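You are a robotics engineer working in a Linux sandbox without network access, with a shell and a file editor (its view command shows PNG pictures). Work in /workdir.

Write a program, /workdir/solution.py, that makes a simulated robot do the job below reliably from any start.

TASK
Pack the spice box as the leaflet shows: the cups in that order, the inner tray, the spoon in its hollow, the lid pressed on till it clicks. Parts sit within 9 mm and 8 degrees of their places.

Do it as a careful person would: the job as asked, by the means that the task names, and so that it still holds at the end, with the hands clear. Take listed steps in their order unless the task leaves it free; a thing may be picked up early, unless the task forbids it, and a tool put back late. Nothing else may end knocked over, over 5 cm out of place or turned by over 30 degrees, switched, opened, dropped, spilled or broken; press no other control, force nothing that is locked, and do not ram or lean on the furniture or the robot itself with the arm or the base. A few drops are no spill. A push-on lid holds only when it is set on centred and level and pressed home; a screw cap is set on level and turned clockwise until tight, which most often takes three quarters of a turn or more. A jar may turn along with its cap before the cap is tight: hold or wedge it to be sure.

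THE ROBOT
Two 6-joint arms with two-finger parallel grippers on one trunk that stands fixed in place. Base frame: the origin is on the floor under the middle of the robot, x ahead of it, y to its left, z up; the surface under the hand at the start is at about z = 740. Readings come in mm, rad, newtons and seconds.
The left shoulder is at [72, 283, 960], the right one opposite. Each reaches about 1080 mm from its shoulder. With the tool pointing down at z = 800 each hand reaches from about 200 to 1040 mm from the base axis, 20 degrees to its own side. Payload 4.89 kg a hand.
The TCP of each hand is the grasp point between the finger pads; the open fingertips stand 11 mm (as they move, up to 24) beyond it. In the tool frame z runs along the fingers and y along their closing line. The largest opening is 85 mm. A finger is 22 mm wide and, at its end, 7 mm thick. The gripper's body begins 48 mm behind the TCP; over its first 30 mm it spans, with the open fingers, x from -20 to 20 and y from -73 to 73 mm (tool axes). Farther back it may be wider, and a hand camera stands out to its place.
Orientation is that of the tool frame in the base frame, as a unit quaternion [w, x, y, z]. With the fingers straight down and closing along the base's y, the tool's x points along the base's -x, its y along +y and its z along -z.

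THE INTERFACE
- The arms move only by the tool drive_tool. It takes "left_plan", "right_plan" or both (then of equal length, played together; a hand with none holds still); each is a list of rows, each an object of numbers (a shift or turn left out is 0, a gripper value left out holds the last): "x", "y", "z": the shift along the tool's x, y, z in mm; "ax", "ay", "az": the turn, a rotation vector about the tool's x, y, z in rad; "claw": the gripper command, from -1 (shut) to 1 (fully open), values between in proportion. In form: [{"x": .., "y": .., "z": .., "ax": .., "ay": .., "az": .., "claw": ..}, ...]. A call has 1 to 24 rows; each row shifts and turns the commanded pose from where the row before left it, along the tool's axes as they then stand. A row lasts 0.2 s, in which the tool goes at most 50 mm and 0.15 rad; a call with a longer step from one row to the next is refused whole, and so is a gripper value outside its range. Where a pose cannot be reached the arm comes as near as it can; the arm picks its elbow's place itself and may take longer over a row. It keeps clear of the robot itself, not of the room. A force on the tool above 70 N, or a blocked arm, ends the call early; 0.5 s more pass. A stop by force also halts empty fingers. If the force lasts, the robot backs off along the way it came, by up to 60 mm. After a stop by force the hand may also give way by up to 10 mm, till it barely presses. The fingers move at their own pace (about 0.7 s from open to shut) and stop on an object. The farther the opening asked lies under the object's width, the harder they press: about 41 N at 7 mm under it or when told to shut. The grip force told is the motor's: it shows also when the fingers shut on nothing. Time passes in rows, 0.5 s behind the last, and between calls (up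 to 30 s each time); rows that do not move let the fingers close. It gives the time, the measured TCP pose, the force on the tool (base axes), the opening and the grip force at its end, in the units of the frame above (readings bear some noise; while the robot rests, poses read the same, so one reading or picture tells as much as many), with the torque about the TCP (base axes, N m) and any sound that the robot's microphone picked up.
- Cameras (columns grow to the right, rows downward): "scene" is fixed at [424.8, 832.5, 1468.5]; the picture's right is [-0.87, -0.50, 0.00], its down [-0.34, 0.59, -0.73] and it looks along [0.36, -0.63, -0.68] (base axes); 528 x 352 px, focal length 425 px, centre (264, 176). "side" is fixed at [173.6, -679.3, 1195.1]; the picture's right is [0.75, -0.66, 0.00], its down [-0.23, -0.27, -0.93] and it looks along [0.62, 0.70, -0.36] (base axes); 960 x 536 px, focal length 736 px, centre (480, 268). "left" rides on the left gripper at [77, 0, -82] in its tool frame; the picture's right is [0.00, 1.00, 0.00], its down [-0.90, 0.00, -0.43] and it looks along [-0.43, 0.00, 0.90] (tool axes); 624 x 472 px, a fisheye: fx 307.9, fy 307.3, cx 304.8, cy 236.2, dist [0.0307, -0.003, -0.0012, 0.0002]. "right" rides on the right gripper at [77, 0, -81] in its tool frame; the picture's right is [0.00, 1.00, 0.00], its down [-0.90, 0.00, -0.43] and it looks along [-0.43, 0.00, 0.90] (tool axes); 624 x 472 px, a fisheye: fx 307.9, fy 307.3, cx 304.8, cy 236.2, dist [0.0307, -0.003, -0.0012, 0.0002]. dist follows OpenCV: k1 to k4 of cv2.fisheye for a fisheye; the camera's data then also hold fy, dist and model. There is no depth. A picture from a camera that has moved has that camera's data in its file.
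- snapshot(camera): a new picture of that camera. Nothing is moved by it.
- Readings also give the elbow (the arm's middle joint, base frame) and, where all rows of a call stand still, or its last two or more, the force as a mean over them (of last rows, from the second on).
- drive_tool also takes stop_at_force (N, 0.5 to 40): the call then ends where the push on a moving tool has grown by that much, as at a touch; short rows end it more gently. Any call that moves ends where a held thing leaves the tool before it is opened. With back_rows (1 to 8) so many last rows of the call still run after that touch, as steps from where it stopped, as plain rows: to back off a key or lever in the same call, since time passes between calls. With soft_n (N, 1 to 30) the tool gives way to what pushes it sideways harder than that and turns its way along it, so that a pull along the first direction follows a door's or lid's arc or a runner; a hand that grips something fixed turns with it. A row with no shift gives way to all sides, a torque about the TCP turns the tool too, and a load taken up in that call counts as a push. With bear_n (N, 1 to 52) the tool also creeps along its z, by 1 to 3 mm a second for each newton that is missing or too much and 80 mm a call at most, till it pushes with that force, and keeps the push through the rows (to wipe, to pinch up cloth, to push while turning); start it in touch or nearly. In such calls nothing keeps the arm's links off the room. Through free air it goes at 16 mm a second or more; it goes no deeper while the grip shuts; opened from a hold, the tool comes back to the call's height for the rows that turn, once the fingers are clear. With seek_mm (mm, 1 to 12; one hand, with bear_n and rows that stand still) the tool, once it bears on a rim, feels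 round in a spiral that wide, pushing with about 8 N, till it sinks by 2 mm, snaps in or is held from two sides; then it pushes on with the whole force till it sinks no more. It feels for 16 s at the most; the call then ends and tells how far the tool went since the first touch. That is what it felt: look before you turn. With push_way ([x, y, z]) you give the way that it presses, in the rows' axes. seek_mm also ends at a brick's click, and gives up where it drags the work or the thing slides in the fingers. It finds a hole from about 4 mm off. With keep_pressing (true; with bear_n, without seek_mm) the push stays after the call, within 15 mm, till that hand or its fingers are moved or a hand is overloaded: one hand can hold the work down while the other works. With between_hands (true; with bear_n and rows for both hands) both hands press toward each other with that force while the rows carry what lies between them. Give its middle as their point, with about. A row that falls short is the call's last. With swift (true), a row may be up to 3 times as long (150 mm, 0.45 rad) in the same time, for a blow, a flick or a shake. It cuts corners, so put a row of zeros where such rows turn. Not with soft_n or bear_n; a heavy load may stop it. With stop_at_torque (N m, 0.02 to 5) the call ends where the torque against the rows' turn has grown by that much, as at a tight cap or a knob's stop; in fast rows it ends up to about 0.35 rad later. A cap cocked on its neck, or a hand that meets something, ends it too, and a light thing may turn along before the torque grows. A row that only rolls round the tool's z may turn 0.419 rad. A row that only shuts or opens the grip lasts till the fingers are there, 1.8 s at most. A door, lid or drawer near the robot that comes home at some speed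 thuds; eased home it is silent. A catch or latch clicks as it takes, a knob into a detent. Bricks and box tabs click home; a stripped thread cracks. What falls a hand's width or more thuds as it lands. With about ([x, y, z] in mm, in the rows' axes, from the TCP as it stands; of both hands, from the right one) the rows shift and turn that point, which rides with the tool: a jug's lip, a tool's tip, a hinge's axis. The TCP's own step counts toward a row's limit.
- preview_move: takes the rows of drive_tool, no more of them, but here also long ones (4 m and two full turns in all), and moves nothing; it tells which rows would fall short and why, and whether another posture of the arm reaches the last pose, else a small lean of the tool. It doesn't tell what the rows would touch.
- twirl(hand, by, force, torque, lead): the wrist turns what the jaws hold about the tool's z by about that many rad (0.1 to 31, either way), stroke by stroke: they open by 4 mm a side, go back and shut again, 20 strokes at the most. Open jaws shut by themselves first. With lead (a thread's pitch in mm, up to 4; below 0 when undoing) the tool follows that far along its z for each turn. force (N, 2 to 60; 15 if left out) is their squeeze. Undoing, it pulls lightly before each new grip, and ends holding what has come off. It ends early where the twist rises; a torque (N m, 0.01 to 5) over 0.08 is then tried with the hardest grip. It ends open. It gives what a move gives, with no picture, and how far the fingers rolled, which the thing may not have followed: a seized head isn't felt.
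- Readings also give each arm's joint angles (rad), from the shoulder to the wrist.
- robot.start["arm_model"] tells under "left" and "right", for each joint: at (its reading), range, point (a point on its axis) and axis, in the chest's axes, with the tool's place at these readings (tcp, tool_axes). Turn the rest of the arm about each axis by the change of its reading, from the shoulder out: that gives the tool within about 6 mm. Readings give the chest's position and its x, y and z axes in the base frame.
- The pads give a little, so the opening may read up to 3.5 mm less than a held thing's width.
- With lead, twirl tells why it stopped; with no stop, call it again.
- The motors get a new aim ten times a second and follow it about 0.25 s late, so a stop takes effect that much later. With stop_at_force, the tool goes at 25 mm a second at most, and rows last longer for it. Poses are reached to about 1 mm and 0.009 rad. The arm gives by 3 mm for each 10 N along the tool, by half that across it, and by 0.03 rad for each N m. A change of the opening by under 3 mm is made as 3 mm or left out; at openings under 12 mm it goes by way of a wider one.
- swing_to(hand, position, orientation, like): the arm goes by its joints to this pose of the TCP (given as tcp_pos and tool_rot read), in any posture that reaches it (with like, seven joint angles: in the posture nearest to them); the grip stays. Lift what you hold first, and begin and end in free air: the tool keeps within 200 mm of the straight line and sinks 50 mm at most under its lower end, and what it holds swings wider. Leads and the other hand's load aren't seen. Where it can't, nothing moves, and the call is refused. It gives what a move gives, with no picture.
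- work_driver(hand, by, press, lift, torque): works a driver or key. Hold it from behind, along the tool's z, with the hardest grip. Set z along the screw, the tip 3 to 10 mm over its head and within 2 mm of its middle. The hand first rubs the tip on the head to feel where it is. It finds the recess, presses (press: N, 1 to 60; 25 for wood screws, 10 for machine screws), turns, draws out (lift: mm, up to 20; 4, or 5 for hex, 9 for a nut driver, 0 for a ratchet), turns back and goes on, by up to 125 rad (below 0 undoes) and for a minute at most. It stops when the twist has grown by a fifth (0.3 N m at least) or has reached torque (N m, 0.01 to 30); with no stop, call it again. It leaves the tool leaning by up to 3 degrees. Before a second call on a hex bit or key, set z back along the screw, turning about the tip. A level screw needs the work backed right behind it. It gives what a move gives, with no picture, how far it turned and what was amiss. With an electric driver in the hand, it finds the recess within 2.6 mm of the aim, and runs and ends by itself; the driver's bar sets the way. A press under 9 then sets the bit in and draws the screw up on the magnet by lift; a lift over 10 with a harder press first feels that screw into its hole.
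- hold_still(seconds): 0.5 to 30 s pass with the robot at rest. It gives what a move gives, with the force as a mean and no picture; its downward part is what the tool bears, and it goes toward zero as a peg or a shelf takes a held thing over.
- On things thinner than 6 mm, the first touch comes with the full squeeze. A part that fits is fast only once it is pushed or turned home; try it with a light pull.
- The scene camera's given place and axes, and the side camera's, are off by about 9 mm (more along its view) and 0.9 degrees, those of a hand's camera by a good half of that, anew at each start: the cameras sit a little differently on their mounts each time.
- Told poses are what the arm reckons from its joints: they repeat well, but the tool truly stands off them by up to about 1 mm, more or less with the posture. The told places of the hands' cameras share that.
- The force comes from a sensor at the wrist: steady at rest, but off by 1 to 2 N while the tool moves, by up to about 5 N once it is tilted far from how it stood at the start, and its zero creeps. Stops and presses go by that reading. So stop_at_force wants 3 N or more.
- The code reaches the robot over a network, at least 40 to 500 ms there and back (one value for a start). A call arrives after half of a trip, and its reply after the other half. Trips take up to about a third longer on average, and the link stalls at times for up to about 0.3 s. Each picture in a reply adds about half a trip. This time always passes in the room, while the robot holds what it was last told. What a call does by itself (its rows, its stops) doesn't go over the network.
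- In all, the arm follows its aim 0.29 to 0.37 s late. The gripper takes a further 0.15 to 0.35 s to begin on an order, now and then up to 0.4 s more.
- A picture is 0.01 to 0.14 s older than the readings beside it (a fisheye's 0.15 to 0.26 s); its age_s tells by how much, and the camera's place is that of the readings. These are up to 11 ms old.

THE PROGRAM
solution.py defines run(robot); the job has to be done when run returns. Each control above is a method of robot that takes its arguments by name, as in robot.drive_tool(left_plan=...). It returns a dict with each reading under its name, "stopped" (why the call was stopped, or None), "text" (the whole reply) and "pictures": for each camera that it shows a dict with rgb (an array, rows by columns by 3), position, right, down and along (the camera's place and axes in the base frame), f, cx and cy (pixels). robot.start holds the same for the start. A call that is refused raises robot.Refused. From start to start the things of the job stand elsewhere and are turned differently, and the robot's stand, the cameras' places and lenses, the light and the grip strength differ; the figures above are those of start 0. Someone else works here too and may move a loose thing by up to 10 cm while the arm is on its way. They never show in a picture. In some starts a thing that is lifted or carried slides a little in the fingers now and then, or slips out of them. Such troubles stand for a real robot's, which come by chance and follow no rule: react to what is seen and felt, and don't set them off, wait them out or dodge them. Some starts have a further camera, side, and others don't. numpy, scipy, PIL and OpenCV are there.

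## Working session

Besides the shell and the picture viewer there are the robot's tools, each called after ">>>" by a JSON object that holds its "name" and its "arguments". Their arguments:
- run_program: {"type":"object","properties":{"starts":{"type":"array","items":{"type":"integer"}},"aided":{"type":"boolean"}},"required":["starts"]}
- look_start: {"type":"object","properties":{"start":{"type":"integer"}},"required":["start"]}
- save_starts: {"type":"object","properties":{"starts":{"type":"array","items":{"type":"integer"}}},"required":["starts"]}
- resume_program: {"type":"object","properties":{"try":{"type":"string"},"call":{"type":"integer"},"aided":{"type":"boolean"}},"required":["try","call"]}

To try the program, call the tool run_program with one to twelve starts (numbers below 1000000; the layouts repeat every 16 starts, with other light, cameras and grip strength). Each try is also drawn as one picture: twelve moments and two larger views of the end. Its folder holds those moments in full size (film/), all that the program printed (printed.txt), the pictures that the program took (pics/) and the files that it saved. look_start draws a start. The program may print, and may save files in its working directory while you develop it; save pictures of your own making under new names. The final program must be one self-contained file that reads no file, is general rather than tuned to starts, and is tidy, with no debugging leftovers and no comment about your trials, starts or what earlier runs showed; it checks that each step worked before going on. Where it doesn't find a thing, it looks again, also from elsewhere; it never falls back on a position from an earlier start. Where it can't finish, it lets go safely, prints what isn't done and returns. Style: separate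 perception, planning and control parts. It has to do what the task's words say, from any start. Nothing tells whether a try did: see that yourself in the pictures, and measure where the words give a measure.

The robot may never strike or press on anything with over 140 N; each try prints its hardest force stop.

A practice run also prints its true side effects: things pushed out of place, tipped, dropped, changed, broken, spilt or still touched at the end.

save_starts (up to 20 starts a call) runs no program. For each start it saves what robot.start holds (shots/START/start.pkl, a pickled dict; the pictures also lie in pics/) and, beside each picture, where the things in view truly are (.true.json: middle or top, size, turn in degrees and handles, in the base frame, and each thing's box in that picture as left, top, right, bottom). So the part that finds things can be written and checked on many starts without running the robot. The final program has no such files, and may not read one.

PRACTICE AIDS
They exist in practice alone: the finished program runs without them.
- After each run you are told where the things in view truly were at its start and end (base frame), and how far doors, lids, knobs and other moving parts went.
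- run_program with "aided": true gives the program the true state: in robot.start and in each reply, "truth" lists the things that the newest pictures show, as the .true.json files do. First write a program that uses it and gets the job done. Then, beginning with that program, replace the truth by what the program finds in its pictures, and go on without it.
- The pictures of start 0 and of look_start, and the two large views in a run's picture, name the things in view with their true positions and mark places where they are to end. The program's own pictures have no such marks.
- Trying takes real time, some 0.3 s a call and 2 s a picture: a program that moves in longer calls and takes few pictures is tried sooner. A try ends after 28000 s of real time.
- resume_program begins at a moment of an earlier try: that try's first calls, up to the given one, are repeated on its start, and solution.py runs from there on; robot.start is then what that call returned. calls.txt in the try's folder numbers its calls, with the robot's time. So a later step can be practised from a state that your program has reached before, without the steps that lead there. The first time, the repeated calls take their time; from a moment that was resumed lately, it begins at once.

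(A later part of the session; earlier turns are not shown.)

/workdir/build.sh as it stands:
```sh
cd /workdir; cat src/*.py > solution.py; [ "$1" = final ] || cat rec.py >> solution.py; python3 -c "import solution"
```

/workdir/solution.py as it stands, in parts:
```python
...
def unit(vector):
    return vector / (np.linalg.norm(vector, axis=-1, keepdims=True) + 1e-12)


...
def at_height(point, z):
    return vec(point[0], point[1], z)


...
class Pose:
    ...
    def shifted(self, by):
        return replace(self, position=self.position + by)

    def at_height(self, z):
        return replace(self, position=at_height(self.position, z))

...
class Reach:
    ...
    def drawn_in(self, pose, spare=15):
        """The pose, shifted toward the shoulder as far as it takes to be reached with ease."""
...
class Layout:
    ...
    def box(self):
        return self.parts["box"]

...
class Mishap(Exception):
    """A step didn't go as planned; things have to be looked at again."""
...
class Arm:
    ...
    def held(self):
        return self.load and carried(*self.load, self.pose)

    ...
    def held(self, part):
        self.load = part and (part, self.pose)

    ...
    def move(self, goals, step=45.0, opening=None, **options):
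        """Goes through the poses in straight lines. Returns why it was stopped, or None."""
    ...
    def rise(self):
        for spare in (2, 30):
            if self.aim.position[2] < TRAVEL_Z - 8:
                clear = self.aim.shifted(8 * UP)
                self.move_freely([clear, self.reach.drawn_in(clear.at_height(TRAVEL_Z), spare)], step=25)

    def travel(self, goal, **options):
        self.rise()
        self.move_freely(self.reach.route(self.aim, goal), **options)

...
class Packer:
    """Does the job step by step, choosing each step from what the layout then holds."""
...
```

```bash
cd /workdir && cat src/e_ctrl.py rec.py && cat drop.py
```

```text
# ======================================================================================
# Control
# ======================================================================================

TOUCH_FORCE = 5.0
PRESS_FORCE = 55.0
GIVE = 0.5                      # of the arm along the tool, in mm for each newton
TRIES_PER_PART = 8


class Mishap(Exception):
    """A step didn't go as planned; things have to be looked at again."""


class Stuck(Exception):
    """The job can't be finished."""


def claw_for(opening):
    return float(np.clip(2 * opening / FULL_OPENING - 1, -1, 1))


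def row_between(start, end):
    turn = Rotation.from_matrix(start.axes.T @ end.axes).as_rotvec()
    values = np.round([*start.to_tool(end.position), *turn], 6)
    return dict(zip(("x", "y", "z", "ax", "ay", "az"), map(float, values)))


def steps_between(start, goal, step):
    turn = np.hypot(abs(goal.yaw - start.yaw) + abs(goal.roll - start.roll), goal.tilt - start.tilt)
    count = int(max(np.linalg.norm(goal.position - start.position) / step, turn / 7.5)) + 1
    return [start.toward(goal, (index + 1) / count) for index in range(count)]


class Arm:
    """Moves one hand and takes its pictures. aim is the pose that it is told to hold."""

    def __init__(self, robot, side):
        self.robot, self.side, self.reply = robot, side, robot.start
        self.reach = Reach(robot.start["arm_model"][side], vec(*robot.start["chest position"]))
        self.mount, self.grey = np.zeros(6), np.ones(3)
        self.aim = Pose(np.zeros(3))
        self.aim = self.pose
        self.load = None        # the held part, and the hand's pose when it was there
        self.heard = ""

    def reading(self, name):
        return self.reply[f"{self.side}_{name}"]

    @property
    def pose(self):
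        axes = Rotation.from_quat(np.roll(self.reading("tool_rot"), -1)).as_matrix()
        return Pose.from_axes(self.reading("tcp_pos"), axes, self.aim.yaw)

    @property
    def opening(self):
        return self.reading("gripper_width")

    @property
    def push(self):
        """How hard the hand presses down."""
        return self.reading("force")[2]

    @property
    def held(self):
        return self.load and carried(*self.load, self.pose)

    @held.setter
    def held(self, part):
        self.load = part and (part, self.pose)

    def distance_from(self, pose):
        here = self.pose
        return np.linalg.norm(here.position - pose.position) + 100 * np.linalg.norm(here.axes - pose.axes)

    def look(self):
        reply = self.robot.snapshot(camera=self.side)
        self.heard += str(reply.get("heard", ""))
        return View(reply["pictures"][self.side], self.pose, self.opening, self.mount, self.grey)

    def drive(self, rows, **options):
        try:
            self.reply = self.robot.drive_tool(**{f"{self.side}_plan": rows}, **options)
        except self.robot.Refused as refusal:
            raise Mishap(f"a move was refused ({refusal})") from refusal
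        self.heard += str(self.reply.get("heard", ""))
        if self.load and self.opening < 3:
            self.load = None
            return "the part slipped out of the fingers"
        return self.reply["stopped"]

    def move(self, goals, step=45.0, opening=None, **options):
        """Goes through the poses in straight lines. Returns why it was stopped, or None."""
        poses = [self.aim]
        for goal in goals:
            poses += steps_between(poses[-1], goal, step)
        poses += poses[-1:] * 2
        for first in range(0, len(poses) - 1, 24):
            stretch = poses[first:first + 25]
            rows = [row_between(*pair) for pair in zip(stretch, stretch[1:])]
            if opening is not None:
                rows[0]["claw"] = claw_for(opening)
            stopped = self.drive(rows, **options)
            self.aim = min(stretch, key=self.distance_from) if stopped else stretch[-1]
            if stopped or abs(self.push) < TOUCH_FORCE:
                astray = stopped or self.distance_from(self.aim) > 4
                self.aim = self.aim.toward(self.pose, 1.0 if astray else 0.4)
            if stopped:
                return stopped
        return None

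    def move_freely(self, goals, **options):
        stopped = self.move(goals, **options)
        if stopped:
            raise Mishap(stopped)

    def rise(self):
        for spare in (2, 30):
            if self.aim.position[2] < TRAVEL_Z - 8:
                clear = self.aim.shifted(8 * UP)
                self.move_freely([clear, self.reach.drawn_in(clear.at_height(TRAVEL_Z), spare)], step=25)

    def travel(self, goal, **options):
        self.rise()
        self.move_freely(self.reach.route(self.aim, goal), **options)

    def feel_toward(self, goal, step=4.0):
        """Goes slowly till it is at the goal or touches. Returns how high over the goal it is."""
        self.move([goal], step=step, stop_at_force=TOUCH_FORCE)
        return self.pose.position[2] - goal.position[2]

    def touch_down(self):
        """Lowers what it holds straight down till that rests on something."""
        self.feel_toward(self.aim.shifted((TABLE_Z - 8 - self.held.lowest) * UP))

    def set_opening(self, opening):
        self.drive([{"claw": claw_for(opening)}, {}, {}])

    def release(self):
        self.load = None
        self.set_opening(self.opening + 7)


class Hands:
    """The two arms. Only one of them is over the work at a time."""

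    def __init__(self, robot):
        self.arms = {side: Arm(robot, side) for side in SIDES}
        self.reaches = {side: arm.reach for side, arm in self.arms.items()}
        self.active = self.arms["left"]

    def use(self, side):
        for arm in self.arms.values():
            if arm.side != side:
                self.rest(arm)
        self.active = self.arms[side]
        return self.active

    def nearest(self, point):
        """The arm that is over the work, unless the point lies well on the other's side."""
        return max(self.arms.values(), key=lambda arm: SIDES[arm.side] * point[1] + 400 * (arm is self.active))

    @staticmethod
    def rest(arm):
        if arm.distance_from(rest_pose(arm.side)) > 20:
            arm.travel(rest_pose(arm.side), opening=FULL_OPENING)

    def look_from(self, side, pose):
        arm = self.use(side)
        arm.travel(pose, opening=FULL_OPENING)
        return arm.look()




_run = run
RESUME = None
def run(robot):
    import pickle, traceback, builtins, copy, base64, time
    np.set_printoptions(suppress=True, precision=2, legacy='1.25')
    log = []; states = {}
    out = open('trace.txt', 'w')
    def say(*a):
        builtins.print(*a, file=out); out.flush()
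    globals()['print'] = lambda *a: say('!!', *a)
    def P(p):
        return p and '(%.1f %.1f %.1f yaw %.1f lean %.1f q %.2f)' % (*p.centre, wrap(p.yaw), p.lean, p.quality)
    def wrapm(cls, name, before=None, after=None):
        f = getattr(cls, name)
        def g(*a, **k):
            b = before(*a, **k) if before else None
            r = f(*a, **k)
            if after: after(r, b, *a, **k)
            return r
        setattr(cls, name, g)
    def spy(v, b, self):
        log.append(dict(side=self.side, picture={k: (x if k != 'rgb' else cv2.imencode('.png', x)[1]) for k, x in v.picture.items()}, tool=(v.tool.position, v.tool.yaw, v.tool.tilt, v.tool.roll), opening=v.opening, mount=self.mount, truth=R.truth, call=R.n))
        say('  #%d view %d' % (R.n, len(log) - 1))
    wrapm(Arm, 'look', after=spy)
    def pk(p): return (p.centre.tolist(), float(p.yaw), tuple(map(float, p.normal)))
    def save(self, name):
        L = self.layout
        states[R.n] = dict(parts={n: pk(p) for n, p in L.parts.items()}, drawn=L.drawn, ring=float(L.ring_yaw), leaf=(L.leaflet.foot.tolist(), float(L.leaflet.yaw)), active=self.hands.active.side,
                           arms={s: (a.mount.tolist(), a.grey.tolist(), float(a.aim.yaw)) for s, a in self.hands.arms.items()})
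        say('===== bring', name, 'call', R.n, P(L.parts.get(name)))
    wrapm(Packer, 'bring', save)
    wrapm(Packer, 'set_aside', lambda s, n: say('!! set_aside', n))
    wrapm(Packer, 'put_down', lambda s: say('!! put_down'))
    wrapm(Packer, 'take', lambda s, n, p: say('plan', p.side, 'tilt', p.pick.tilt, 'yaw %.0f -> %.0f' % (p.pick.yaw, p.place.yaw), 'open %.0f cost %.1f' % (p.pick.opening, p.cost)))
    wrapm(Packer, 'confirm', after=lambda r, b, s, v, p: say('confirm', P(r)))
    def la(r, e, s, arm):
        h = arm.held
        say('inhand', arm.pose.to_tool(h.centre) - arm.pose.to_tool(e.centre), 'lean %.1f dyaw %.1f q %.2f' % (h.lean, wrap(h.yaw - e.yaw), h.quality))
    wrapm(Packer, 'look_at_load', lambda s, arm: arm.held, la)
    wrapm(Packer, 'lower', after=lambda r, b, s, arm, goal: say('lowered', s.current, arm.held.centre - goal.centre))
    wrapm(Packer, 'press_home', after=lambda r, b, s, arm: say('pressed', s.layout.lid_is_fast, arm.heard))
    wrapm(Scout, 'search', after=lambda r, b, s, n, near: say('!! found', n, P(r), 'view', len(log) - 1))
    wrapm(Scout, 'calibrate', after=lambda r, b, s, arm: say('calib', arm.side, arm.mount * vec(1, 1, 1, 57, 57, 57), P(s.layout.box)))
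    wrapm(Scout, 'survey', after=lambda r, b, s: [say('survey', n, P(s.layout.parts.get(n))) for n in SHAPES])
    def ins(r, b, s):
        L = s.layout
        say('inspect', P(L.box), 'ring %.1f' % L.ring_yaw, ' '.join('%s%s' % (n, (L.parts[n].centre - L.place_of(n).centre).round(1).tolist() + ([round(wrap(L.parts[n].yaw - L.place_of(n).yaw), 1)] if n not in CUPS else [])) for n in L.parts if n != 'box' and L.is_at_box(n)))
        if r: say('!! missing', r, 'view', len(log) - 1)
    wrapm(Scout, 'inspect_box', after=ins)
    if RESUME:
        def restore(s):
            L = s.layout; S = RESUME
            L.parts = {n: Part(SHAPES[n], vec(*c), y, nn) for n, (c, y, nn) in S['parts'].items()}
            L.drawn, L.ring_yaw, L.leaflet = S['drawn'], S['ring'], Leaflet(vec(*S['leaf'][0]), S['leaf'][1])
            s.hands.active = s.hands.arms[S['active']]
            for side, (m, g, yaw) in S['arms'].items():
                a = s.hands.arms[side]; a.mount = vec(*m); a.grey = vec(*g); a.aim = replace(a.aim, yaw=yaw); a.aim = a.pose
        Scout.survey = restore; Scout.read_leaflet = lambda s: None
    class R:
        start = robot.start; Refused = robot.Refused; n = 0; truth = None
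        def __getattr__(s, name):
            def f(**k):
                r = getattr(robot, name)(**k); R.n += 1; R.truth = r.get('truth')
                if name == 'drive_tool':
                    h = 'left' if 'left_plan' in k else 'right'
                    st = (r['stopped'] or '').replace('the force on the tool changed by as much as was asked', 'touch').split(';')[0]
                    say('  #%d' % R.n, r['time'], h[0], len(k[h + '_plan']), 'feel' if 'stop_at_force' in k else '', r[h + '_tcp_pos'], 'F', r[h + '_force'], 'w', r[h + '_gripper_width'], r[h + '_gripper_force'], st)
                if r.get('heard'): say('!! heard' if r['heard'] != 'snap' else 'heard', r['heard'])
                return r
            return f
    try:
        _run(R())
    except Exception:
        say('!! CRASH', traceback.format_exc()); builtins.print(traceback.format_exc()[-300:])
    finally:
        say('cpu', time.process_time())
        pickle.dump(log, open('log.pkl', 'wb')); pickle.dump(states, open('states.pkl', 'wb'))

def run(robot):
    p = Packer(robot); L = p.layout
    p.scout.survey(); p.scout.read_leaflet()
    seed = int(abs(L.box.centre[1]) * 100)
    rng = np.random.default_rng(seed)
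    def drop(name, lo, hi):
        plan = plan_transfer(L, p.hands.reaches, name, L.spare_places(name, L.parts[name])[0])
        arm = p.take(name, plan); arm.rise()
        out = unit(at_height(arm.held.centre - L.box.centre, 0))
        d = rng.uniform(lo, hi)
        def over(d): return arm.reach.drawn_in(arm.aim.shifted(at_height(L.box.centre + d * out - arm.held.centre, 0)))
        a, b = over(d + 20), over(d - 60)
        arm.travel(a)
        arm.load = None
        arm.move([b], step=27, opening=arm.opening + 8)
        point = at_height(L.box.centre + d * out, TABLE_Z + 30)
        way = bearing(point - arm.reach.base)
        print('DROPPED', name, round(d))
        for turn, tilt in ((0, -25), (-120, 15), (-60, 15), (0, 15), (60, 15), (120, 15), (170, 15)):
            pose = Pose(point, way + turn, tilt)
            pose = pose.shifted(-pose.axes @ (CAMERA_PLACE + 290 * vec(-0.3, 0, 0.95)))
            p.hands.look_from(arm.side, arm.reach.drawn_in(pose))
        L.parts.pop(name)
    normal = int(rng.integers(1, 4))
    for i, name in enumerate(L.drawn):
        try:
            if i < normal: p.bring(name)
            else: drop(name, 55, 130)
        except Mishap as m: print(m)
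    for name, lo, hi in (('spoon', 80, 130), ('tray', 30, 170) if seed % 2 else ('lid', 30, 170)):
        try: drop(name, lo, hi)
        except Mishap as m: print(m)
```

```bash
cd /workdir && cat src/c_find.py src/c_g_fallen.py
```

```text
def find_rims(view, shape, foot, span, height_play=0.05):
    """Level rims of that shape, of parts that stand at the height of foot up to span from it."""
    edges, centre = [Edge(shape.radius)], foot + shape.rim_height * UP
    fits = [fit_rim(view, Part(shape, rough), edges, height_play)
            for rough in search_rims(view, edges, centre, span, 3)]
    return [fit for fit in fits if fit and level_distance(fit.centre, centre) < span]


def best_of(parts):
    return max(filter(None, parts), key=lambda part: part.quality, default=None)


def sight_box(view, foot, span):
    """The box's rim at the height at which it appears, which an uncalibrated camera gets wrong."""
    best = None
    for error in (0, 8, -8, 16, -16, 24, -24):
        rims = find_rims(view, BOX, foot + error * UP, span, 3.0)
        best = best_of([best] + [rim for rim in rims if abs(rim.foot[2] - foot[2]) < 27])
        if best and (view.is_calibrated or best.quality > 0.9):
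            break
    return best


def find_box(view, foot, span):
    box = sight_box(view, foot, span)
    return box and replace(box, centre=view.at_height(box.centre, foot[2] + BOX.rim_height))


def calibrate_mount(views, box):
    """Finds how the camera sits on the hand, from views of the box's rim with the hand turned.

    Returns the mount and the box, or None if the views don't agree."""
    sightings = [(view, sight_box(view, box.foot, 40)) for view in views]
    traces = [(view, Trace(view, seen, Edge(BOX.radius), 3.0)) for view, seen in sightings if seen]
    if len(traces) < len(views) - 1:
        return None

    def errors(x):
        return [trace.errors(view.corrected(x[:6]), Part(BOX, box.centre + x[6:])) for view, trace in traces]

    play = vec(15, 15, 15, 0.03, 0.03, 0.03, 100, 100, 0.5)
    x = least_squares(lambda x: np.r_[np.concatenate(errors(x)), x / play], np.zeros(9),
                      loss="soft_l1", f_scale=0.4, x_scale=play).x
    if max(np.median(abs(error)) for error in errors(x)) > 1.0:
        return None
    return x[:6], Part(BOX, at_height(box.centre + x[6:], box.centre[2]))


def calibrate_grey(views, box):
    """The colour in which the camera shows the box's steel floor."""
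    floor = np.concatenate([circle(box.foot + BOX_FLOOR * UP, radius) for radius in (10, 25, 40, 55)])
    pixels = np.concatenate([view.sample(view.picture["rgb"], floor)[view.shows(floor)] for view in views])
    pixels = pixels[(pixels.min(1) > 20) & (pixels.max(1) < 245)]
    return np.median(pixels / pixels.mean(1, keepdims=True), 0) if len(pixels) else np.ones(3)


# ---- Cups ----------------------------------------------------------------------------

SPICE_COLOURS = {"white": (165, 166, 164), "yellow": (160, 117, 10), "red": (113, 27, 19),
                 "green": (69, 83, 38), "black": (34, 28, 27), "orange": (150, 66, 15),
                 "brown": (71, 49, 29)}
CUPS = tuple(SPICE_COLOURS)
SHAPES = {**dict.fromkeys(CUPS, CUP), "box": BOX, "tray": TRAY, "spoon": SPOON, "lid": LID}


def edges_of(name):
    if name in CUPS:
        return WHITE_CUP_EDGES if name == "white" else CUP_EDGES
    return [Edge(SHAPES[name].radius)]


def colour_costs(rgb):
    """How badly a colour fits each spice, allowing for exposure and for some glare."""
    exposure = np.exp(np.linspace(-1.2, 0.9, 64))[:, None, None, None]
    glare = 120 * np.linspace(0, 1, 25)[None, :, None, None] ** 2
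    expected = np.minimum(exposure * vec(*SPICE_COLOURS.values()) + glare, 255)
    misfit = np.sum(((expected - rgb) / (2 + 0.03 * rgb.max())) ** 2, -1, keepdims=True)
    return (misfit + (np.log(exposure) / 0.4) ** 2 + glare / 20).min((0, 1, 3))


def disc_colour(view, points):
    """The colour at those points, taken from the ones with the least glare."""
    pixels = view.sample(view.rgb, points)[view.shows(points)]
    if len(pixels) < len(points) / 4:
        return None
    return np.median(pixels[pixels[:, 2] <= np.percentile(pixels[:, 2], 60)], 0)


def cup_name(view, centre):
    colour = disc_colour(view, np.concatenate([circle(centre, r) for r in (4, 10, 14, 18, 21)]))
    if colour is None:
        return None
    costs = colour_costs(colour)
    return CUPS[costs.argmin()] if costs.min() < 12 else None


def find_cups(view, foot, span):
    """The upright cups that stand at the height of foot up to span from it, by name."""
    cups = {}
    for rough in search_rims(view, CUP_EDGES + WHITE_CUP_EDGES[1:], foot + CUP.rim_height * UP, span, 12):
        name = cup_name(view, rough)
        cup = name and fit_rim(view, Part(CUP, rough), edges_of(name), 5.0)
        if not cup or cup.quality < 0.55:
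            continue
        right_size = abs(cup.centre[2] - rough[2]) < 0.07 * (view.origin[2] - rough[2])
        cup = replace(cup, centre=view.at_height(cup.centre, rough[2]))
        if right_size and level_distance(cup.centre, foot) < span:
            cups[name] = best_of([cups.get(name), cup])
    return cups


# ---- Tray, lid and spoon -------------------------------------------------------------

def knob_darkness(view, part, radius):
    """The share of a circle round the part's knob top that is much darker than the part."""
    top = part.foot + (part.shape.top_height - 2) * UP
    plate = np.median(view.sample(view.rgb, circle(part.centre, 45))[:, 1])
    return np.mean(view.sample(view.rgb, circle(top, radius))[:, 1] < 0.62 * plate)


def with_hollow_yaw(view, tray):
    """The tray with its yaw, as the wire frame of the spoon's hollow shows it."""
    grey = cv2.GaussianBlur(view.rgb.mean(2), (0, 0), 0.7)
    lines = abs(grey - cv2.GaussianBlur(grey, (0, 0), 1.5 * view.pixels_per_mm(tray.centre)))
    lines = cv2.GaussianBlur(np.minimum(lines, 8.0), (0, 0), view.pixels_per_mm(tray.centre))
    length, width = HOLLOW_SIZE
    frame = [(x, y) for x in np.linspace(-0.47, 0.47, 40) * length for y in (-width / 2, width / 2)]
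    frame += [(x, y) for x in (-length / 2, length / 2) for y in np.linspace(-0.4, 0.4, 12) * width]
    x, y = (vec(*frame) - (0, HOLLOW_OFFSET)).T
    yaws = np.arange(-180, 180, 0.5)
    offsets = x[:, None] * heading(yaws)[:, None] + y[:, None] * heading(yaws + 90)[:, None]
    offsets[..., 2] = -offsets @ tray.normal
    points = tray.foot + 4.0 * UP + offsets
    shown = view.shows(points)
    scores = (view.sample(lines, points) * shown).sum(1) / np.maximum(shown.sum(1), 0.6 * len(x))
    best = scores.argmax()
    rivals = scores[abs(wrap(yaws - yaws[best])) > 12]
    return replace(tray, yaw=yaws[best]) if scores[best] > 1.25 * rivals.max() else None


def find_tray(view, foot, span):
    return best_of(with_hollow_yaw(view, tray) for tray in find_rims(view, TRAY, foot, span)
                   if knob_darkness(view, tray, 6) > 0.25 and knob_darkness(view, tray, 12) < 0.6)


def find_lid(view, foot, span):
    return best_of(lid for lid in find_rims(view, LID, foot, span)
                   if knob_darkness(view, lid, 12) >= 0.6)


def find_spoon(view, foot, span):
    """Finds the spoon by its brass bowl, and its yaw by the brass neck that leaves the bowl."""
    patch = Patch(view, foot + (SPOON.rim_height - 1) * UP, span + 50, 1.0)
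    brass = np.clip(patch.sample(view.brass), -0.02, 0.12) * patch.clear
    distance = np.hypot(*patch.grid(2 * BOWL_RADIUS))
    bowl, around = distance < BOWL_RADIUS, abs(distance - BOWL_RADIUS - 4) < 3
    score = correlate(brass, bowl / bowl.sum()) - 1.5 * correlate(abs(brass), around / around.sum())
    spoons = [spoon_at(view, point) for point in patch.peaks(score, 0.025, 20, 3)]
    return best_of(s for s in spoons if s and level_distance(s.centre, foot) < span)


def spoon_at(view, bowl):
    yaws = np.arange(-180.0, 180.0)

    def brass_on(first, last, aside):
        points = (bowl + np.arange(first, last)[:, None] * heading(yaws)[:, None]
                  + aside * heading(yaws + 90)[:, None])
        return np.minimum(view.sample(view.brass, points), 0.15).mean(1)

    neck = (brass_on(13, 24, -1) + brass_on(13, 24, 1) - brass_on(13, 24, -6) - brass_on(13, 24, 6)) / 2
    handle = sum(brass_on(29, 66, 3 * side) - brass_on(29, 66, side) for side in (-3, 3)) / 2
    best = gaussian_filter1d(neck + handle, 1.5, mode="wrap").argmax()
    if neck[best] < 0.03 or not view.shows(circle(bowl, BOWL_RADIUS)).all():
        return None
    return Part(SPOON, bowl + UP + BOWL_OFFSET * heading(yaws[best]), yaws[best],
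                quality=(neck[best] + handle[best]) / 0.16)


def find_parts(view, names, foot, span):
    """Those of the named parts that stand upright at the height of foot up to span from it."""
    finders = {"box": find_box, "tray": find_tray, "spoon": find_spoon, "lid": find_lid}
    found = find_cups(view, foot, span) if set(names) & set(CUPS) else {}
    found.update({name: finders[name](view, foot, span) for name in names if name in finders})
    return {name: found[name] for name in names if found.get(name)}


def find_on_table(view, names):
    ahead = view.at_height(view.origin + view.axes[:, 2], TABLE_Z)
    return find_parts(view, names, (ahead + at_height(view.origin, TABLE_Z)) / 2, 330)


def measure_part(view, name, expected, resting=False):
    """The place, height and lean of a part that is about where it is expected. A resting part
    keeps the expected height and lean unless others fit the picture clearly better."""
    if name == "spoon":
        return find_spoon(view, expected.foot, 20)
    edges = edges_of(name)
    centres = [expected.centre]
    for edge, drop in product(edges, (0, 4)):
        for rough in search_rims(view, [edge], expected.centre + (edge.height - drop) * UP, 15, 1):
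            rough = rough - edge.height * UP
            if 1 < np.linalg.norm(centres - rough, axis=1).min() < 20:
                centres.append(rough)
    guesses = [replace(expected, centre=centre) for centre in centres]
    part = best_of(fit_rim(view, guess, edges, 3.0, 3.0) for guess in guesses)
    if resting and expected.lean < 0.5:
        upright = best_of(fit_rim(view, guess, edges) for guess in guesses
                          if guess.centre[2] > expected.centre[2] - 1)
        if upright and (not part or upright.quality > 0.85 * part.quality):
            part = replace(upright, centre=at_height(upright.centre, expected.centre[2]), normal=tuple(UP))
    return with_hollow_yaw(view, part) if part and name == "tray" else part


# ---- Leaflet -------------------------------------------------------------------------

@dataclass(frozen=True, eq=False)
class Leaflet:
    """The sheet on its easel: the middle of its lower edge, and the way it leans back."""
    foot: np.ndarray
    yaw: float

    @property
    def axes(self):
        """Rows: to the right on the sheet, up the sheet, out of the sheet."""
        back, lean = heading(self.yaw), np.radians(LEAFLET_LEAN)
        return np.stack([heading(self.yaw - 90), np.sin(lean) * back + np.cos(lean) * UP,
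                         np.sin(lean) * UP - np.cos(lean) * back])

    def to_base(self, spots):
        return self.foot + np.asarray(spots) @ self.axes[:2]


def sheet_outline(margin):
    right, top = LEAFLET_SIZE[0] / 2 + margin, LEAFLET_SIZE[1] + margin
    shares = np.linspace(0.05, 0.95, 14)
    return vec(*[((2 * s - 1) * right, v) for s in shares for v in (-margin, top)],
               *[(u, s * top) for s in shares for u in (-right, right)])


def find_leaflet(view, near, span):
    """Finds the sheet by its outline, white within and not without, up to span from a point."""
    whiteness = np.clip(view.steel / 45.0, 0, 1)

    def contrast(feet, yaw, margin):
        inside, outside = (view.project(Leaflet(feet[:, None], yaw).to_base(sheet_outline(m)))
                           for m in (-margin, margin))
        shown = sample_pixels(view.clear, inside) * sample_pixels(view.clear, outside)
        return np.mean(shown * (sample_pixels(whiteness, inside) - sample_pixels(whiteness, outside)), 1)

    foot, yaw = at_height(near, TABLE_Z + LEAFLET_FOOT), 0.0
    for reach, step, turn in ((span, 14, 20), (15, 3, 4), (4, 0.8, 1)):
        line = np.arange(-reach, reach + 0.1, step)
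        feet = foot + vec(*product(line, line, [0]))
        yaws = yaw + np.linspace(-turn, turn, 11)
        scores = np.array([contrast(feet, trial, 1.5 + 0.7 * step) for trial in yaws])
        row, column = np.unravel_index(scores.argmax(), scores.shape)
        foot, yaw = feet[column], yaws[row]
    return Leaflet(foot, yaw) if scores.max() > 0.25 else None


# Where the sheet draws the cups of steps 2 to 4: in each step's list of parts, and in its
# drawing of the box. A drawn place is None for the middle, else its angle on the ring; the
# tray's and the spoon's x lie along angle 0.
LISTED_CUPS = [(u, 259.5) for u in (-10, 36, 63, 90, 136, 163.5, 190.5)]
DRAWN_CUPS = {None: (-49.5, 220), -30: (62, 209), 30: (68.5, 224), 90: (56.5, 235.5),
              150: (138.5, 234), 210: (132, 218.5), 270: (144, 207)}
CUP_STEPS = (slice(0, 1), slice(1, 4), slice(4, 7))


def printed_cups(view, leaflet, spots):
    """Which cup is printed at each of seven spots of the sheet."""
    dots = vec(*product((-4, -3, -2, 2, 3, 4), (-1.5, 0, 1.5, 3)))
    colours = [disc_colour(view, leaflet.to_base(spot + dots)) for spot in spots]
    if any(colour is None for colour in colours):
        return None
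    costs = np.array([colour_costs(colour) for colour in colours])
    rows, columns = linear_sum_assignment(costs)
    return [CUPS[column] for column in columns] if costs[rows, columns].max() < 25 else None


def read_leaflet(view, leaflet):
    """The cups in the order of packing, each with its drawn place; None if not legible."""
    listed = printed_cups(view, leaflet, LISTED_CUPS)
    drawn = printed_cups(view, leaflet, DRAWN_CUPS.values())
    if not listed or not drawn or any(set(listed[s]) != set(drawn[s]) for s in CUP_STEPS):
        return None
    places = dict(zip(drawn, DRAWN_CUPS))
    return {name: places[name] for name in listed}


# ---- Parts that have fallen ----------------------------------------------------------

EDGE_WAYS = 12
HALF_RING = heading(np.linspace(0, 180, 9)) / np.cos(np.pi / 16)
DRUM_OUTLINE = np.concatenate([HALF_RING + UP, HALF_RING[-1:], HALF_RING[::-1] - UP, HALF_RING[:1],
                               HALF_RING * vec(1, -1, 0) + UP])
# The cylinder by which a round part is known from any side: radius, and depth under the rim.
DRUMS = {CUP: (CUP_BODY_WIDTH / 2, 34.0), TRAY: (TRAY.radius, 2.0), LID: (LID.radius, 2.0)}


def edge_map(view, box):
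    """For each pixel and direction, how plainly an edge runs there. The box's rim counts little."""
    image = np.log(cv2.GaussianBlur(view.rgb, (0, 0), 0.8) + 15)
    slope = (cv2.Sobel(image, -1, 1, 0) + 1j * cv2.Sobel(image, -1, 0, 1)) / 8
    slope = np.take_along_axis(slope, abs(slope).argmax(2)[..., None], 2)
    ways = (np.arange(EDGE_WAYS) + 0.5) * np.pi / EDGE_WAYS
    edges = np.sin(np.angle(slope) - ways) ** 16 * abs(slope) ** 2 / (abs(slope) ** 2 + 0.04 ** 2)
    rim = view.project(circle(box.centre, BOX.radius)).round().astype(np.int32)
    return (edges * cv2.polylines(view.clear.copy(), [rim], True, 0.3, 5)[..., None]).astype(np.float32)


def drum_support(view, edges, middles, axes, radius, depth):
    """How much of the visible outline of each cylinder runs along edges."""
    sight = view.origin - middles
    axes = axes * np.sign(np.sum(axes * sight, 1))[:, None]
    side = unit(np.cross(axes, sight))
    frames = np.stack([radius * side, radius * np.cross(side, axes), depth / 2 * axes], 1)
    pixels = view.project(middles[:, None] + DRUM_OUTLINE @ frames)
    across, down = np.diff(pixels, axis=1).T
    way = np.floor(np.arctan2(down, across) * EDGE_WAYS / np.pi).astype(int) % EDGE_WAYS
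    column, row = ((pixels[:, 1:] + pixels[:, :-1] + 1) / 2).astype(int).T
    return edges[row.clip(0, len(edges) - 1), column.clip(0, edges.shape[1] - 1), way].mean(0)


def drum_guesses(shape, near, span, box):
    """A grid of middles and axes: resting on the table, or also higher up where the box is."""
    step, count, steepest = (9, 50, 90) if shape is CUP else (14, 70, 50)
    z = np.linspace(1, np.cos(np.radians(steepest)), count)[:, None]
    axes = heading(137.5 * np.arange(count)) * np.sqrt(1 - z ** 2) + z * UP
    line = np.arange(-span, span + 1, step)
    feet = at_height(near, TABLE_Z + 2) + vec(*product(line, line, np.arange(0, 80, step)))
    feet = vec(*[foot for foot in feet if level_distance(foot, near) < span
                 and (foot[2] < TABLE_Z + 3 or level_distance(foot, box.centre) < BOX.radius + 10)])
    lifts = [shape.half_height(axis) * UP + (shape.rim_height - DRUMS[shape][1]) / 2 * axis for axis in axes]
    return (feet[:, None] + lifts).reshape(-1, 3), np.tile(axes, (len(feet), 1))


def find_drum(views, maps, shape, guesses, taken):
    """The middle, axis and support of the cylinder that the views bear out best, away from the
    taken spots. The best guesses are varied, less each time, and must lie ever closer to edges."""
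    (middles, axes), chance = guesses, np.random.default_rng(0)
    for play, keep in zip((1, 0.65, 0.4, 0.25, 0.13, 0.07, 0.03), (2000, 1000, 300, 100, 30, 10, 1)):
        play *= np.sqrt(shape.radius)
        batches, supports = np.array_split(np.arange(len(axes)), len(axes) // 3000 + 1), []
        for view, edges in zip(views, maps):
            size = 2 * round(play * view.pixels_per_mm(middles.mean(0))) + 1
            edges = cv2.dilate(edges, cv2.getStructuringElement(cv2.MORPH_ELLIPSE, (size, size)))
            supports.append(np.concatenate([
                drum_support(view, edges, middles[batch], axes[batch], *DRUMS[shape]) for batch in batches]))
        support = np.sort(supports, 0)[-5:].mean(0)
        for spot in taken:
            support[np.linalg.norm(middles - spot, axis=1) < 30] = 0
        best = np.argsort(-support)[:keep]
        change = chance.normal(0, 0.6 * play, (2, 25, len(best), 3))
        change[:, 0] = 0
        middles = (middles[best] + change[0]).reshape(-1, 3)
        axes = unit(axes[best] + change[1] / shape.radius).reshape(-1, 3)
    return middles[0], axes[0], support.max()


def knob_evidence(views, maps, name, cup):
    """Above zero if the views that face the cup's top show a knob of its colour there."""
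    depth, normal = CUP.top_height - CUP.rim_height, vec(*cup.normal)
    knob, evidence = cup.centre + depth / 2 * normal, [0.0]
    for view, edges in zip(views, maps):
        if normal @ unit(view.origin - knob) > -0.1 and view.shows(knob):
            outline = drum_support(view, cv2.dilate(edges, None), knob[None], normal[None],
                                   CUP.grip_width / 2, depth)[0]
            has_colour = CUPS[colour_costs(view.sample(view.rgb, knob)).argmin()] == name
            evidence.append(has_colour + 2 * outline - 1.1)
    return np.mean(evidence)


def find_fallen(views, name, near, span, box, others):
    """The likeliest place of a round part that may lie any way, from views all round it."""
    shape, maps = SHAPES[name], [edge_map(view, box) for view in views]
    taken = [other.middle for other in others if shape is CUP or other.foot[2] < TABLE_Z + 2]
    middle, axis, support = find_drum(views, maps, shape, drum_guesses(shape, near, span, box), taken)
    ends = [Part(shape, middle + DRUMS[shape][1] / 2 * normal, 0.0, tuple(normal), support, has_fallen=True)
            for normal in (axis, -axis)]
    return max(ends, key=lambda cup: knob_evidence(views, maps, name, cup)) if shape is CUP else ends[0]


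def is_upturned(view, spoon):
    """Whether the spoon shows the back of its bowl, which lacks the bright brass edge."""
    bowl = spoon.centre - BOWL_OFFSET * heading(spoon.yaw)
    yellowness = view.rgb @ np.float32([-0.45, 1, -0.55])
    edge, within = (np.percentile(np.max([view.sample(yellowness, circle(bowl, r)) for r in radii], 0), 25)
                    for radii in (range(9, 13), range(3, 8)))
    return edge < 0.37 * within
```

```bash
cd /workdir && bash build.sh && cat ev.sh ed.py && ls runs
```

```text
# ev.sh RUNNUMBER : events of each try
for d in /workdir/runs/$1_start*; do echo "--- $(basename $d) $(tail -1 $d/trace.txt)"; grep -n '^!!' $d/trace.txt | cut -c1-${2:-150} | head -${3:-14}; done
def sub(f,*pairs):
    f='/workdir/src/'+f; s=open(f).read()
    for a,b in zip(pairs[::2],pairs[1::2]):
        assert s.count(a)==1,(s.count(a),a)
        s=s.replace(a,b)
    open(f,'w').write(s)
002_start0
003_start0
004_start1
004_start10
004_start12
004_start13
004_start2
004_start3
004_start4
004_start5
004_start6
004_start7
004_start8
004_start9
005_start0
006_start0
007_start0
008_start0
009_start100
009_start101
009_start102
009_start103
009_start104
009_start105
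010_start101
010_start103
010_start104
010_start106
010_start107
010_start108
010_start109
010_start110
011_start112
011_start113
011_start114
011_start116
011_start117
011_start119
012_start200
012_start201
012_start202
012_start203
013_start204
013_start205
013_start206
013_start207
013_start208
013_start209
013_start210
013_start211
013_start212
013_start213
013_start214
013_start215
014_start112
014_start113
014_start114
014_start116
014_start117
014_start119
014_start213
014_start215
```

>>> {"name": "run_program", "arguments": {"starts": [209,213,206,205], "aided": true}}

```text
start 209: the program ran to its end; ended at 525 s after 259 calls; force stops 0; side effects: none; picture: runs/015_start209/film.png
truly, at the start (base frame, mm): round spice box middle [703.0, 163.0, 776.0], turned -4.0 degrees; white salt cup middle [731.0, -305.0, 764.0], turned 27.0 degrees; yellow turmeric cup middle [887.0, 406.0, 764.0], turned -39.0 degrees; red chilli powder cup middle [968.0, -49.0, 764.0], turned -157.0 degrees; green fennel seed cup middle [907.0, -206.0, 764.0], turned -153.0 degrees; black mustard seed cup middle [968.0, 240.0, 764.0], turned -160.0 degrees; orange sambar powder cup middle [911.0, 138.0, 764.0], turned -55.0 degrees; brown cumin cup middle [815.0, -34.0, 764.0], turned -85.0 degrees; inner tray middle [639.0, 438.0, 749.0], turned 48.0 degrees; spice spoon middle [892.0, 530.0, 745.0], turned 163.0 degrees; spice box lid middle [627.0, -90.0, 759.0], turned -125.0 degrees
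truly, at the end (base frame, mm): round spice box middle [703.0, 164.0, 776.0], turned -4.0 degrees; white salt cup middle [704.0, 164.0, 768.0], turned 26.0 degrees; yellow turmeric cup middle [763.0, 163.0, 768.0], turned -40.0 degrees; red chilli powder cup middle [733.0, 112.0, 768.0], turned 167.0 degrees; green fennel seed cup middle [675.0, 112.0, 768.0], turned 127.0 degrees; black mustard seed cup middle [645.0, 162.0, 768.0], turned -159.0 degrees; orange sambar powder cup middle [674.0, 215.0, 768.0], turned -62.0 degrees; brown cumin cup middle [734.0, 214.0, 768.0], turned -86.0 degrees; inner tray middle [702.0, 164.0, 805.0], turned -95.0 degrees; spice spoon middle [655.0, 168.0, 804.0], turned -93.0 degrees; spice box lid middle [703.0, 164.0, 820.0], turned -126.0 degrees

start 213: the program ran to its end; ended at 454 s after 245 calls; force stops 0; side effects: none; picture: runs/015_start213/film.png
truly, at the start (base frame, mm): round spice box middle [683.0, 87.0, 776.0], turned 173.0 degrees; white salt cup middle [895.0, -278.0, 764.0], turned 171.0 degrees; yellow turmeric cup middle [832.0, 245.0, 764.0], turned -90.0 degrees; red chilli powder cup middle [883.0, -109.0, 764.0], turned -153.0 degrees; green fennel seed cup middle [791.0, -450.0, 764.0], turned -125.0 degrees; black mustard seed cup middle [844.0, 409.0, 764.0], turned -128.0 degrees; orange sambar powder cup middle [913.0, 5.0, 764.0], turned -96.0 degrees; brown cumin cup middle [664.0, -330.0, 764.0], turned 136.0 degrees; inner tray middle [650.0, 370.0, 749.0], turned -17.0 degrees; spice spoon middle [908.0, 533.0, 745.0], turned -40.0 degrees; spice box lid middle [706.0, -151.0, 759.0], turned -104.0 degrees
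truly, at the end (base frame, mm): round spice box middle [683.0, 86.0, 776.0], turned 173.0 degrees; white salt cup middle [683.0, 87.0, 768.0], turned 172.0 degrees; yellow turmeric cup middle [742.0, 88.0, 768.0], turned -90.0 degrees; red chilli powder cup middle [713.0, 37.0, 768.0], turned -152.0 degrees; green fennel seed cup middle [654.0, 35.0, 768.0], turned -125.0 degrees; black mustard seed cup middle [624.0, 84.0, 768.0], turned -138.0 degrees; orange sambar powder cup middle [652.0, 136.0, 768.0], turned -27.0 degrees; brown cumin cup middle [711.0, 138.0, 768.0], turned 137.0 degrees; inner tray middle [684.0, 86.0, 805.0], turned -90.0 degrees; spice spoon middle [637.0, 86.0, 804.0], turned -91.0 degrees; spice box lid middle [683.0, 86.0, 820.0], turned -106.0 degrees

start 206: the program ran to its end; ended at 465 s after 241 calls; force stops 0; side effects: none; picture: runs/015_start206/film.png
truly, at the start (base frame, mm): round spice box middle [674.0, 66.0, 776.0], turned -101.0 degrees; white salt cup middle [748.0, -372.0, 764.0], turned -176.0 degrees; yellow turmeric cup middle [952.0, 318.0, 764.0], turned -149.0 degrees; red chilli powder cup middle [837.0, -116.0, 764.0], turned -127.0 degrees; green fennel seed cup middle [917.0, -230.0, 764.0], turned -100.0 degrees; black mustard seed cup middle [920.0, 195.0, 764.0], turned 66.0 degrees; orange sambar powder cup middle [931.0, -27.0, 764.0], turned -161.0 degrees; brown cumin cup middle [1035.0, -317.0, 764.0], turned 42.0 degrees; inner tray middle [629.0, 291.0, 749.0], turned -89.0 degrees; spice spoon middle [930.0, 501.0, 745.0], turned 55.0 degrees; spice box lid middle [669.0, -191.0, 759.0], turned -97.0 degrees
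truly, at the end (base frame, mm): round spice box middle [675.0, 66.0, 776.0], turned -101.0 degrees; white salt cup middle [675.0, 67.0, 768.0], turned -176.0 degrees; yellow turmeric cup middle [733.0, 66.0, 768.0], turned -149.0 degrees; red chilli powder cup middle [704.0, 15.0, 768.0], turned -128.0 degrees; green fennel seed cup middle [645.0, 16.0, 768.0], turned -100.0 degrees; black mustard seed cup middle [615.0, 67.0, 768.0], turned 66.0 degrees; orange sambar powder cup middle [645.0, 118.0, 768.0], turned -91.0 degrees; brown cumin cup middle [705.0, 119.0, 768.0], turned 62.0 degrees; inner tray middle [674.0, 67.0, 805.0], turned -90.0 degrees; spice spoon middle [628.0, 67.0, 804.0], turned -90.0 degrees; spice box lid middle [675.0, 66.0, 820.0], turned -98.0 degrees

start 205: the program ran to its end; ended at 564 s after 254 calls; force stops 0; side effects: none; picture: runs/015_start205/film.png
truly, at the start (base frame, mm): round spice box middle [712.0, 180.0, 776.0], turned -179.0 degrees; white salt cup middle [914.0, 39.0, 764.0], turned 89.0 degrees; yellow turmeric cup middle [875.0, 125.0, 764.0], turned 146.0 degrees; red chilli powder cup middle [926.0, 297.0, 764.0], turned -74.0 degrees; green fennel seed cup middle [1079.0, -205.0, 764.0], turned -145.0 degrees; black mustard seed cup middle [880.0, 212.0, 764.0], turned 7.0 degrees; orange sambar powder cup middle [975.0, 454.0, 764.0], turned -137.0 degrees; brown cumin cup middle [843.0, -55.0, 764.0], turned 161.0 degrees; inner tray middle [752.0, 388.0, 749.0], turned -93.0 degrees; spice spoon middle [931.0, 579.0, 745.0], turned -165.0 degrees; spice box lid middle [663.0, -75.0, 759.0], turned -87.0 degrees
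truly, at the end (base frame, mm): round spice box middle [712.0, 180.0, 776.0], turned -179.0 degrees; white salt cup middle [712.0, 181.0, 768.0], turned 88.0 degrees; yellow turmeric cup middle [772.0, 179.0, 768.0], turned 147.0 degrees; red chilli powder cup middle [741.0, 129.0, 768.0], turned -75.0 degrees; green fennel seed cup middle [684.0, 129.0, 768.0], turned 125.0 degrees; black mustard seed cup middle [653.0, 180.0, 768.0], turned 7.0 degrees; orange sambar powder cup middle [683.0, 231.0, 768.0], turned -44.0 degrees; brown cumin cup middle [742.0, 231.0, 768.0], turned -129.0 degrees; inner tray middle [713.0, 180.0, 805.0], turned -89.0 degrees; spice spoon middle [666.0, 179.0, 804.0], turned -89.0 degrees; spice box lid middle [712.0, 180.0, 820.0], turned -90.0 degrees
```

```bash
cd /workdir && bash ev.sh 015 150 20; grep -n 'bring tray' -A70 runs/015_start209/trace.txt | cut -c1-170 | head -90
```

```text
--- 015_start205 cpu 61.79775757
266:!! Looking again: the part slipped out of the fingers.
272:!! found tray (751.6 387.7 758.4 yaw -93.5 lean 0.0 q 1.00) view 66
367:!! The spice box is packed and its lid has clicked.
--- 015_start206 cpu 58.853904014
347:!! The spice box is packed and its lid has clicked.
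--- 015_start209 cpu 67.267409618
96:!! Looking again: the green cup is not where it was seen.
102:!! found green (956.8 -275.4 775.0 yaw 0.0 lean 0.0 q 1.00) view 30
371:!! The spice box is packed and its lid has clicked.
--- 015_start213 cpu 60.07353818
351:!! The spice box is packed and its lid has clicked.
272:===== bring tray call 188 (638.8 438.5 758.4 yaw 48.0 lean 0.0 q 1.00)
273-plan left tilt 0 yaw 138 -> 0 open 38 cost 5.0
274-  #189 392.1 l 24  [655.1, 325.4, 895.3] F [0.0, -0.2, 0.8] w 84.7 0.1 
275-  #190 396.4 l 18  [638.7, 438.5, 895.0] F [0.3, -0.7, 0.2] w 84.7 0.1 
276-  #191 view 68
277-confirm (638.5 438.4 758.4 yaw 48.5 lean 0.0 q 1.00)
278-  #192 399.2 l 9  [638.8, 438.1, 790.9] F [-0.5, -0.1, 0.7] w 38.5 0.1 
279-  #193 view 69
280-confirm (638.9 438.4 758.4 yaw 48.0 lean 0.0 q 0.76)
281-  #194 401.7 l 7 feel [639.0, 437.9, 769.8] F [-0.3, -0.4, 0.7] w 38.5 0.1 
282-  #195 403.6 l 3  [639.0, 437.9, 769.9] F [0.1, -0.2, 0.2] w 15.9 20.6 
283-  #196 406.0 l 8  [638.5, 437.8, 895.4] F [0.4, -0.8, -1.6] w 15.9 21.1 
284-  #197 view 70
285-inhand [-0.14 -0.13  0.01] lean 0.2 dyaw 0.0 q 0.66
286-  #198 411.2 l 21  [702.5, 163.2, 894.4] F [-0.2, 0.5, -0.7] w 15.9 21.0 
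287-  #199 view 71
288-inhand [ 0.18  0.18 -0.05] lean 0.4 dyaw 0.4 q 0.62
289-  #200 414.5 l 11 feel [702.7, 163.7, 849.7] F [0.3, 0.1, -0.3] w 15.9 21.5 
290-  #201 view 72
291-inhand [-0.15 -0.51 -0.12] lean 0.4 dyaw -0.1 q 0.66
292-  #202 416.1 l 3 feel [702.7, 163.7, 849.7] F [0.3, 0.3, -0.3] w 15.9 20.9 
293-  #203 418.9 l 13 feel [702.2, 163.6, 825.9] F [-0.1, -0.2, 1.4] w 15.9 20.9 stopped in row 11 (left hand): touch
294-lowered tray [-0.35 -0.07  0.17]
295-  #204 420.7 l 3  [702.1, 163.5, 825.7] F [-0.2, 0.2, 0.6] w 23.3 0.0 
296-  #205 422.6 l 6  [702.1, 163.5, 895.0] F [-0.1, -0.4, 0.9] w 23.3 0.0 
297-  #206 424.6 l 3  [727.8, 163.7, 894.7] F [-0.8, 0.1, -0.5] w 85.1 0.1 
298-  #207 view 73
299-inspect (703.1 163.3 812.2 yaw 0.0 lean 0.0 q 1.00) ring -90.0 yellow[0.4, -0.3, -0.0] tray[-1.6, 0.2, 0.0, -5.5] black[0.4, 0.2, -0.0] orange[0.8, 0.3, -0.0] brown[1
300-===== bring spoon call 207 (891.6 529.4 749.0 yaw 165.0 lean 0.0 q 0.93)
301-plan left tilt 0 yaw 165 -> -96 open 32 cost 7.7
302-  #208 431.0 l 24  [883.5, 532.2, 895.1] F [0.0, -0.3, 0.6] w 85.1 0.0 
303-  #209 432.0 l 1  [883.5, 532.0, 895.3] F [0.0, 0.2, 0.7] w 85.1 0.1 
304-  #210 view 74
305-confirm (891.8 530.5 749.0 yaw 162.0 lean 0.0 q 1.05)
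306-  #211 434.9 l 10  [883.3, 533.8, 782.5] F [0.0, -0.1, 1.0] w 32.6 0.0 
307-  #212 view 75
308-confirm (891.9 530.5 749.0 yaw 162.0 lean 0.0 q 1.09)
309-  #213 436.9 l 5 feel [882.5, 533.8, 768.3] F [0.2, -0.3, 1.3] w 32.6 0.1 
310-  #214 438.6 l 3  [882.5, 533.8, 768.4] F [-0.1, -0.2, 1.4] w 10.0 21.1 
311-  #215 441.1 l 8  [882.6, 533.9, 895.4] F [-0.1, -0.7, -0.3] w 10.0 21.1 
312-  #216 view 76
313-inhand [-0.2  -0.03 -0.  ] lean 0.0 dyaw -0.8 q 1.33
314-  #217 446.9 l 24  [727.0, 276.1, 895.5] F [-0.3, 0.3, 0.6] w 10.0 20.9 
315-  #218 450.3 l 13  [655.3, 157.6, 895.7] F [0.6, 0.4, 0.3] w 10.0 20.7 
316-  #219 view 77
317-inhand [-0.15 -0.55  0.  ] lean 0.0 dyaw -0.7 q 0.92
318-  #220 454.1 l 14 feel [655.2, 157.8, 839.5] F [-0.2, -0.4, 0.8] w 10.0 20.9 
319-  #221 view 78
320-inhand [-0.14 -0.05  0.  ] lean 0.0 dyaw -0.5 q 0.96
321-  #222 455.6 l 3 feel [655.2, 157.8, 839.5] F [0.0, -0.4, 0.7] w 10.0 21.3 
322-  #223 457.6 l 9 feel [655.7, 158.0, 827.5] F [-0.4, 0.1, 0.6] w 10.0 20.3 stopped in row 7 (left hand): touch
323-lowered spoon [ 0.45 -0.51  0.57]
324-  #224 459.4 l 3  [654.7, 157.9, 827.6] F [-0.3, 0.4, 0.6] w 17.0 0.1 
325-  #225 461.3 l 6  [655.0, 157.9, 894.6] F [-0.5, -0.1, 0.1] w 17.0 0.0 
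326-  #226 463.5 l 4  [701.4, 138.5, 894.8] F [-0.2, 0.1, 1.0] w 85.1 0.0 
327-  #227 view 79
328-inspect (703.1 163.3 812.2 yaw 0.0 lean 0.0 q 1.00) ring -90.0 yellow[0.4, -0.3, -0.0] tray[-1.6, 0.6, 0.0, -4.5] spoon[0.6, 0.1, 0.0, 3.5] black[0.4, 0.2, -0.0] oran
329-===== bring lid call 227 (627.6 -89.5 755.0 yaw 0.0 lean 0.0 q 1.00)
330-plan right tilt 0 yaw 20 -> 20 open 52 cost 14.4
331-  #228 472.2 l 15  [479.1, 539.9, 1040.0] F [0.5, -0.4, 0.2] w 85.1 0.1 
332-  #229 475.7 r 14  [630.2, -90.8, 893.5] F [0.0, -0.5, 0.2] w 84.7 0.0 
333-  #230 view 80
334-confirm (627.4 -90.5 755.0 yaw 0.0 lean 0.0 q 0.99)
335-  #231 478.4 r 8  [627.5, -90.0, 810.4] F [-0.1, -0.7, 0.4] w 52.2 0.1 
336-  #232 view 81
337-confirm (627.6 -90.1 755.0 yaw 0.0 lean 0.0 q 0.76)
338-  #233 481.0 r 8 feel [627.4, -90.5, 783.9] F [0.2, 0.2, 0.0] w 52.2 0.0 
339-  #234 482.9 r 3  [627.3, -90.4, 784.0] F [-0.3, -0.5, 0.6] w 29.2 20.8 
340-  #235 485.3 r 8  [627.3, -90.8, 895.4] F [0.4, -0.1, -2.6] w 29.2 20.5 
341-  #236 view 82
342-inhand [-0.01 -0.14  0.03] lean 0.2 dyaw 0.0 q 0.63
```

```bash
cd /workdir && cat > inj.py <<'EOF'


_carry = Packer.carry
def _faulty_carry(self, arm, pose):
    L = self.layout
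    if not hasattr(self, 'faults'):
        self.rng = rng = np.random.default_rng(int(abs(L.box.centre[1]) * 1000))
        self.faults = list(rng.choice(list(L.drawn), 2, replace=False)) + list(rng.choice(['tray', 'spoon', 'lid'], 2, replace=False))
    name = self.current
    if name not in self.faults:
        return _carry(self, arm, pose)
    self.faults.remove(name)
    arm.rise()
    lo, hi = {'spoon': (30, 150), 'tray': (10, 170), 'lid': (10, 170)}.get(name, (55, 140))
    out = unit(at_height(arm.held.centre - L.box.centre, 0))
    d = self.rng.uniform(lo, hi)
    def over(d): return arm.reach.drawn_in(arm.aim.shifted(at_height(L.box.centre + d * out - arm.held.centre, 0)))
    a, b = over(d + 20), over(d - 60)
    arm.travel(a)
    arm.load = None
    arm.move([b], step=27, opening=arm.opening + 8)
    print('DROPPED', name, round(d))
    raise Mishap('test drop')
Packer.carry = _faulty_carry
EOF
cat > build.sh <<'EOF'
cd /workdir; cat src/*.py > solution.py; [ "$1" = inj ] && cat inj.py >> solution.py; [ "$1" = final ] || cat rec.py >> solution.py; python3 -c "import solution"
EOF
bash build.sh inj
```

```text
(no output)
```

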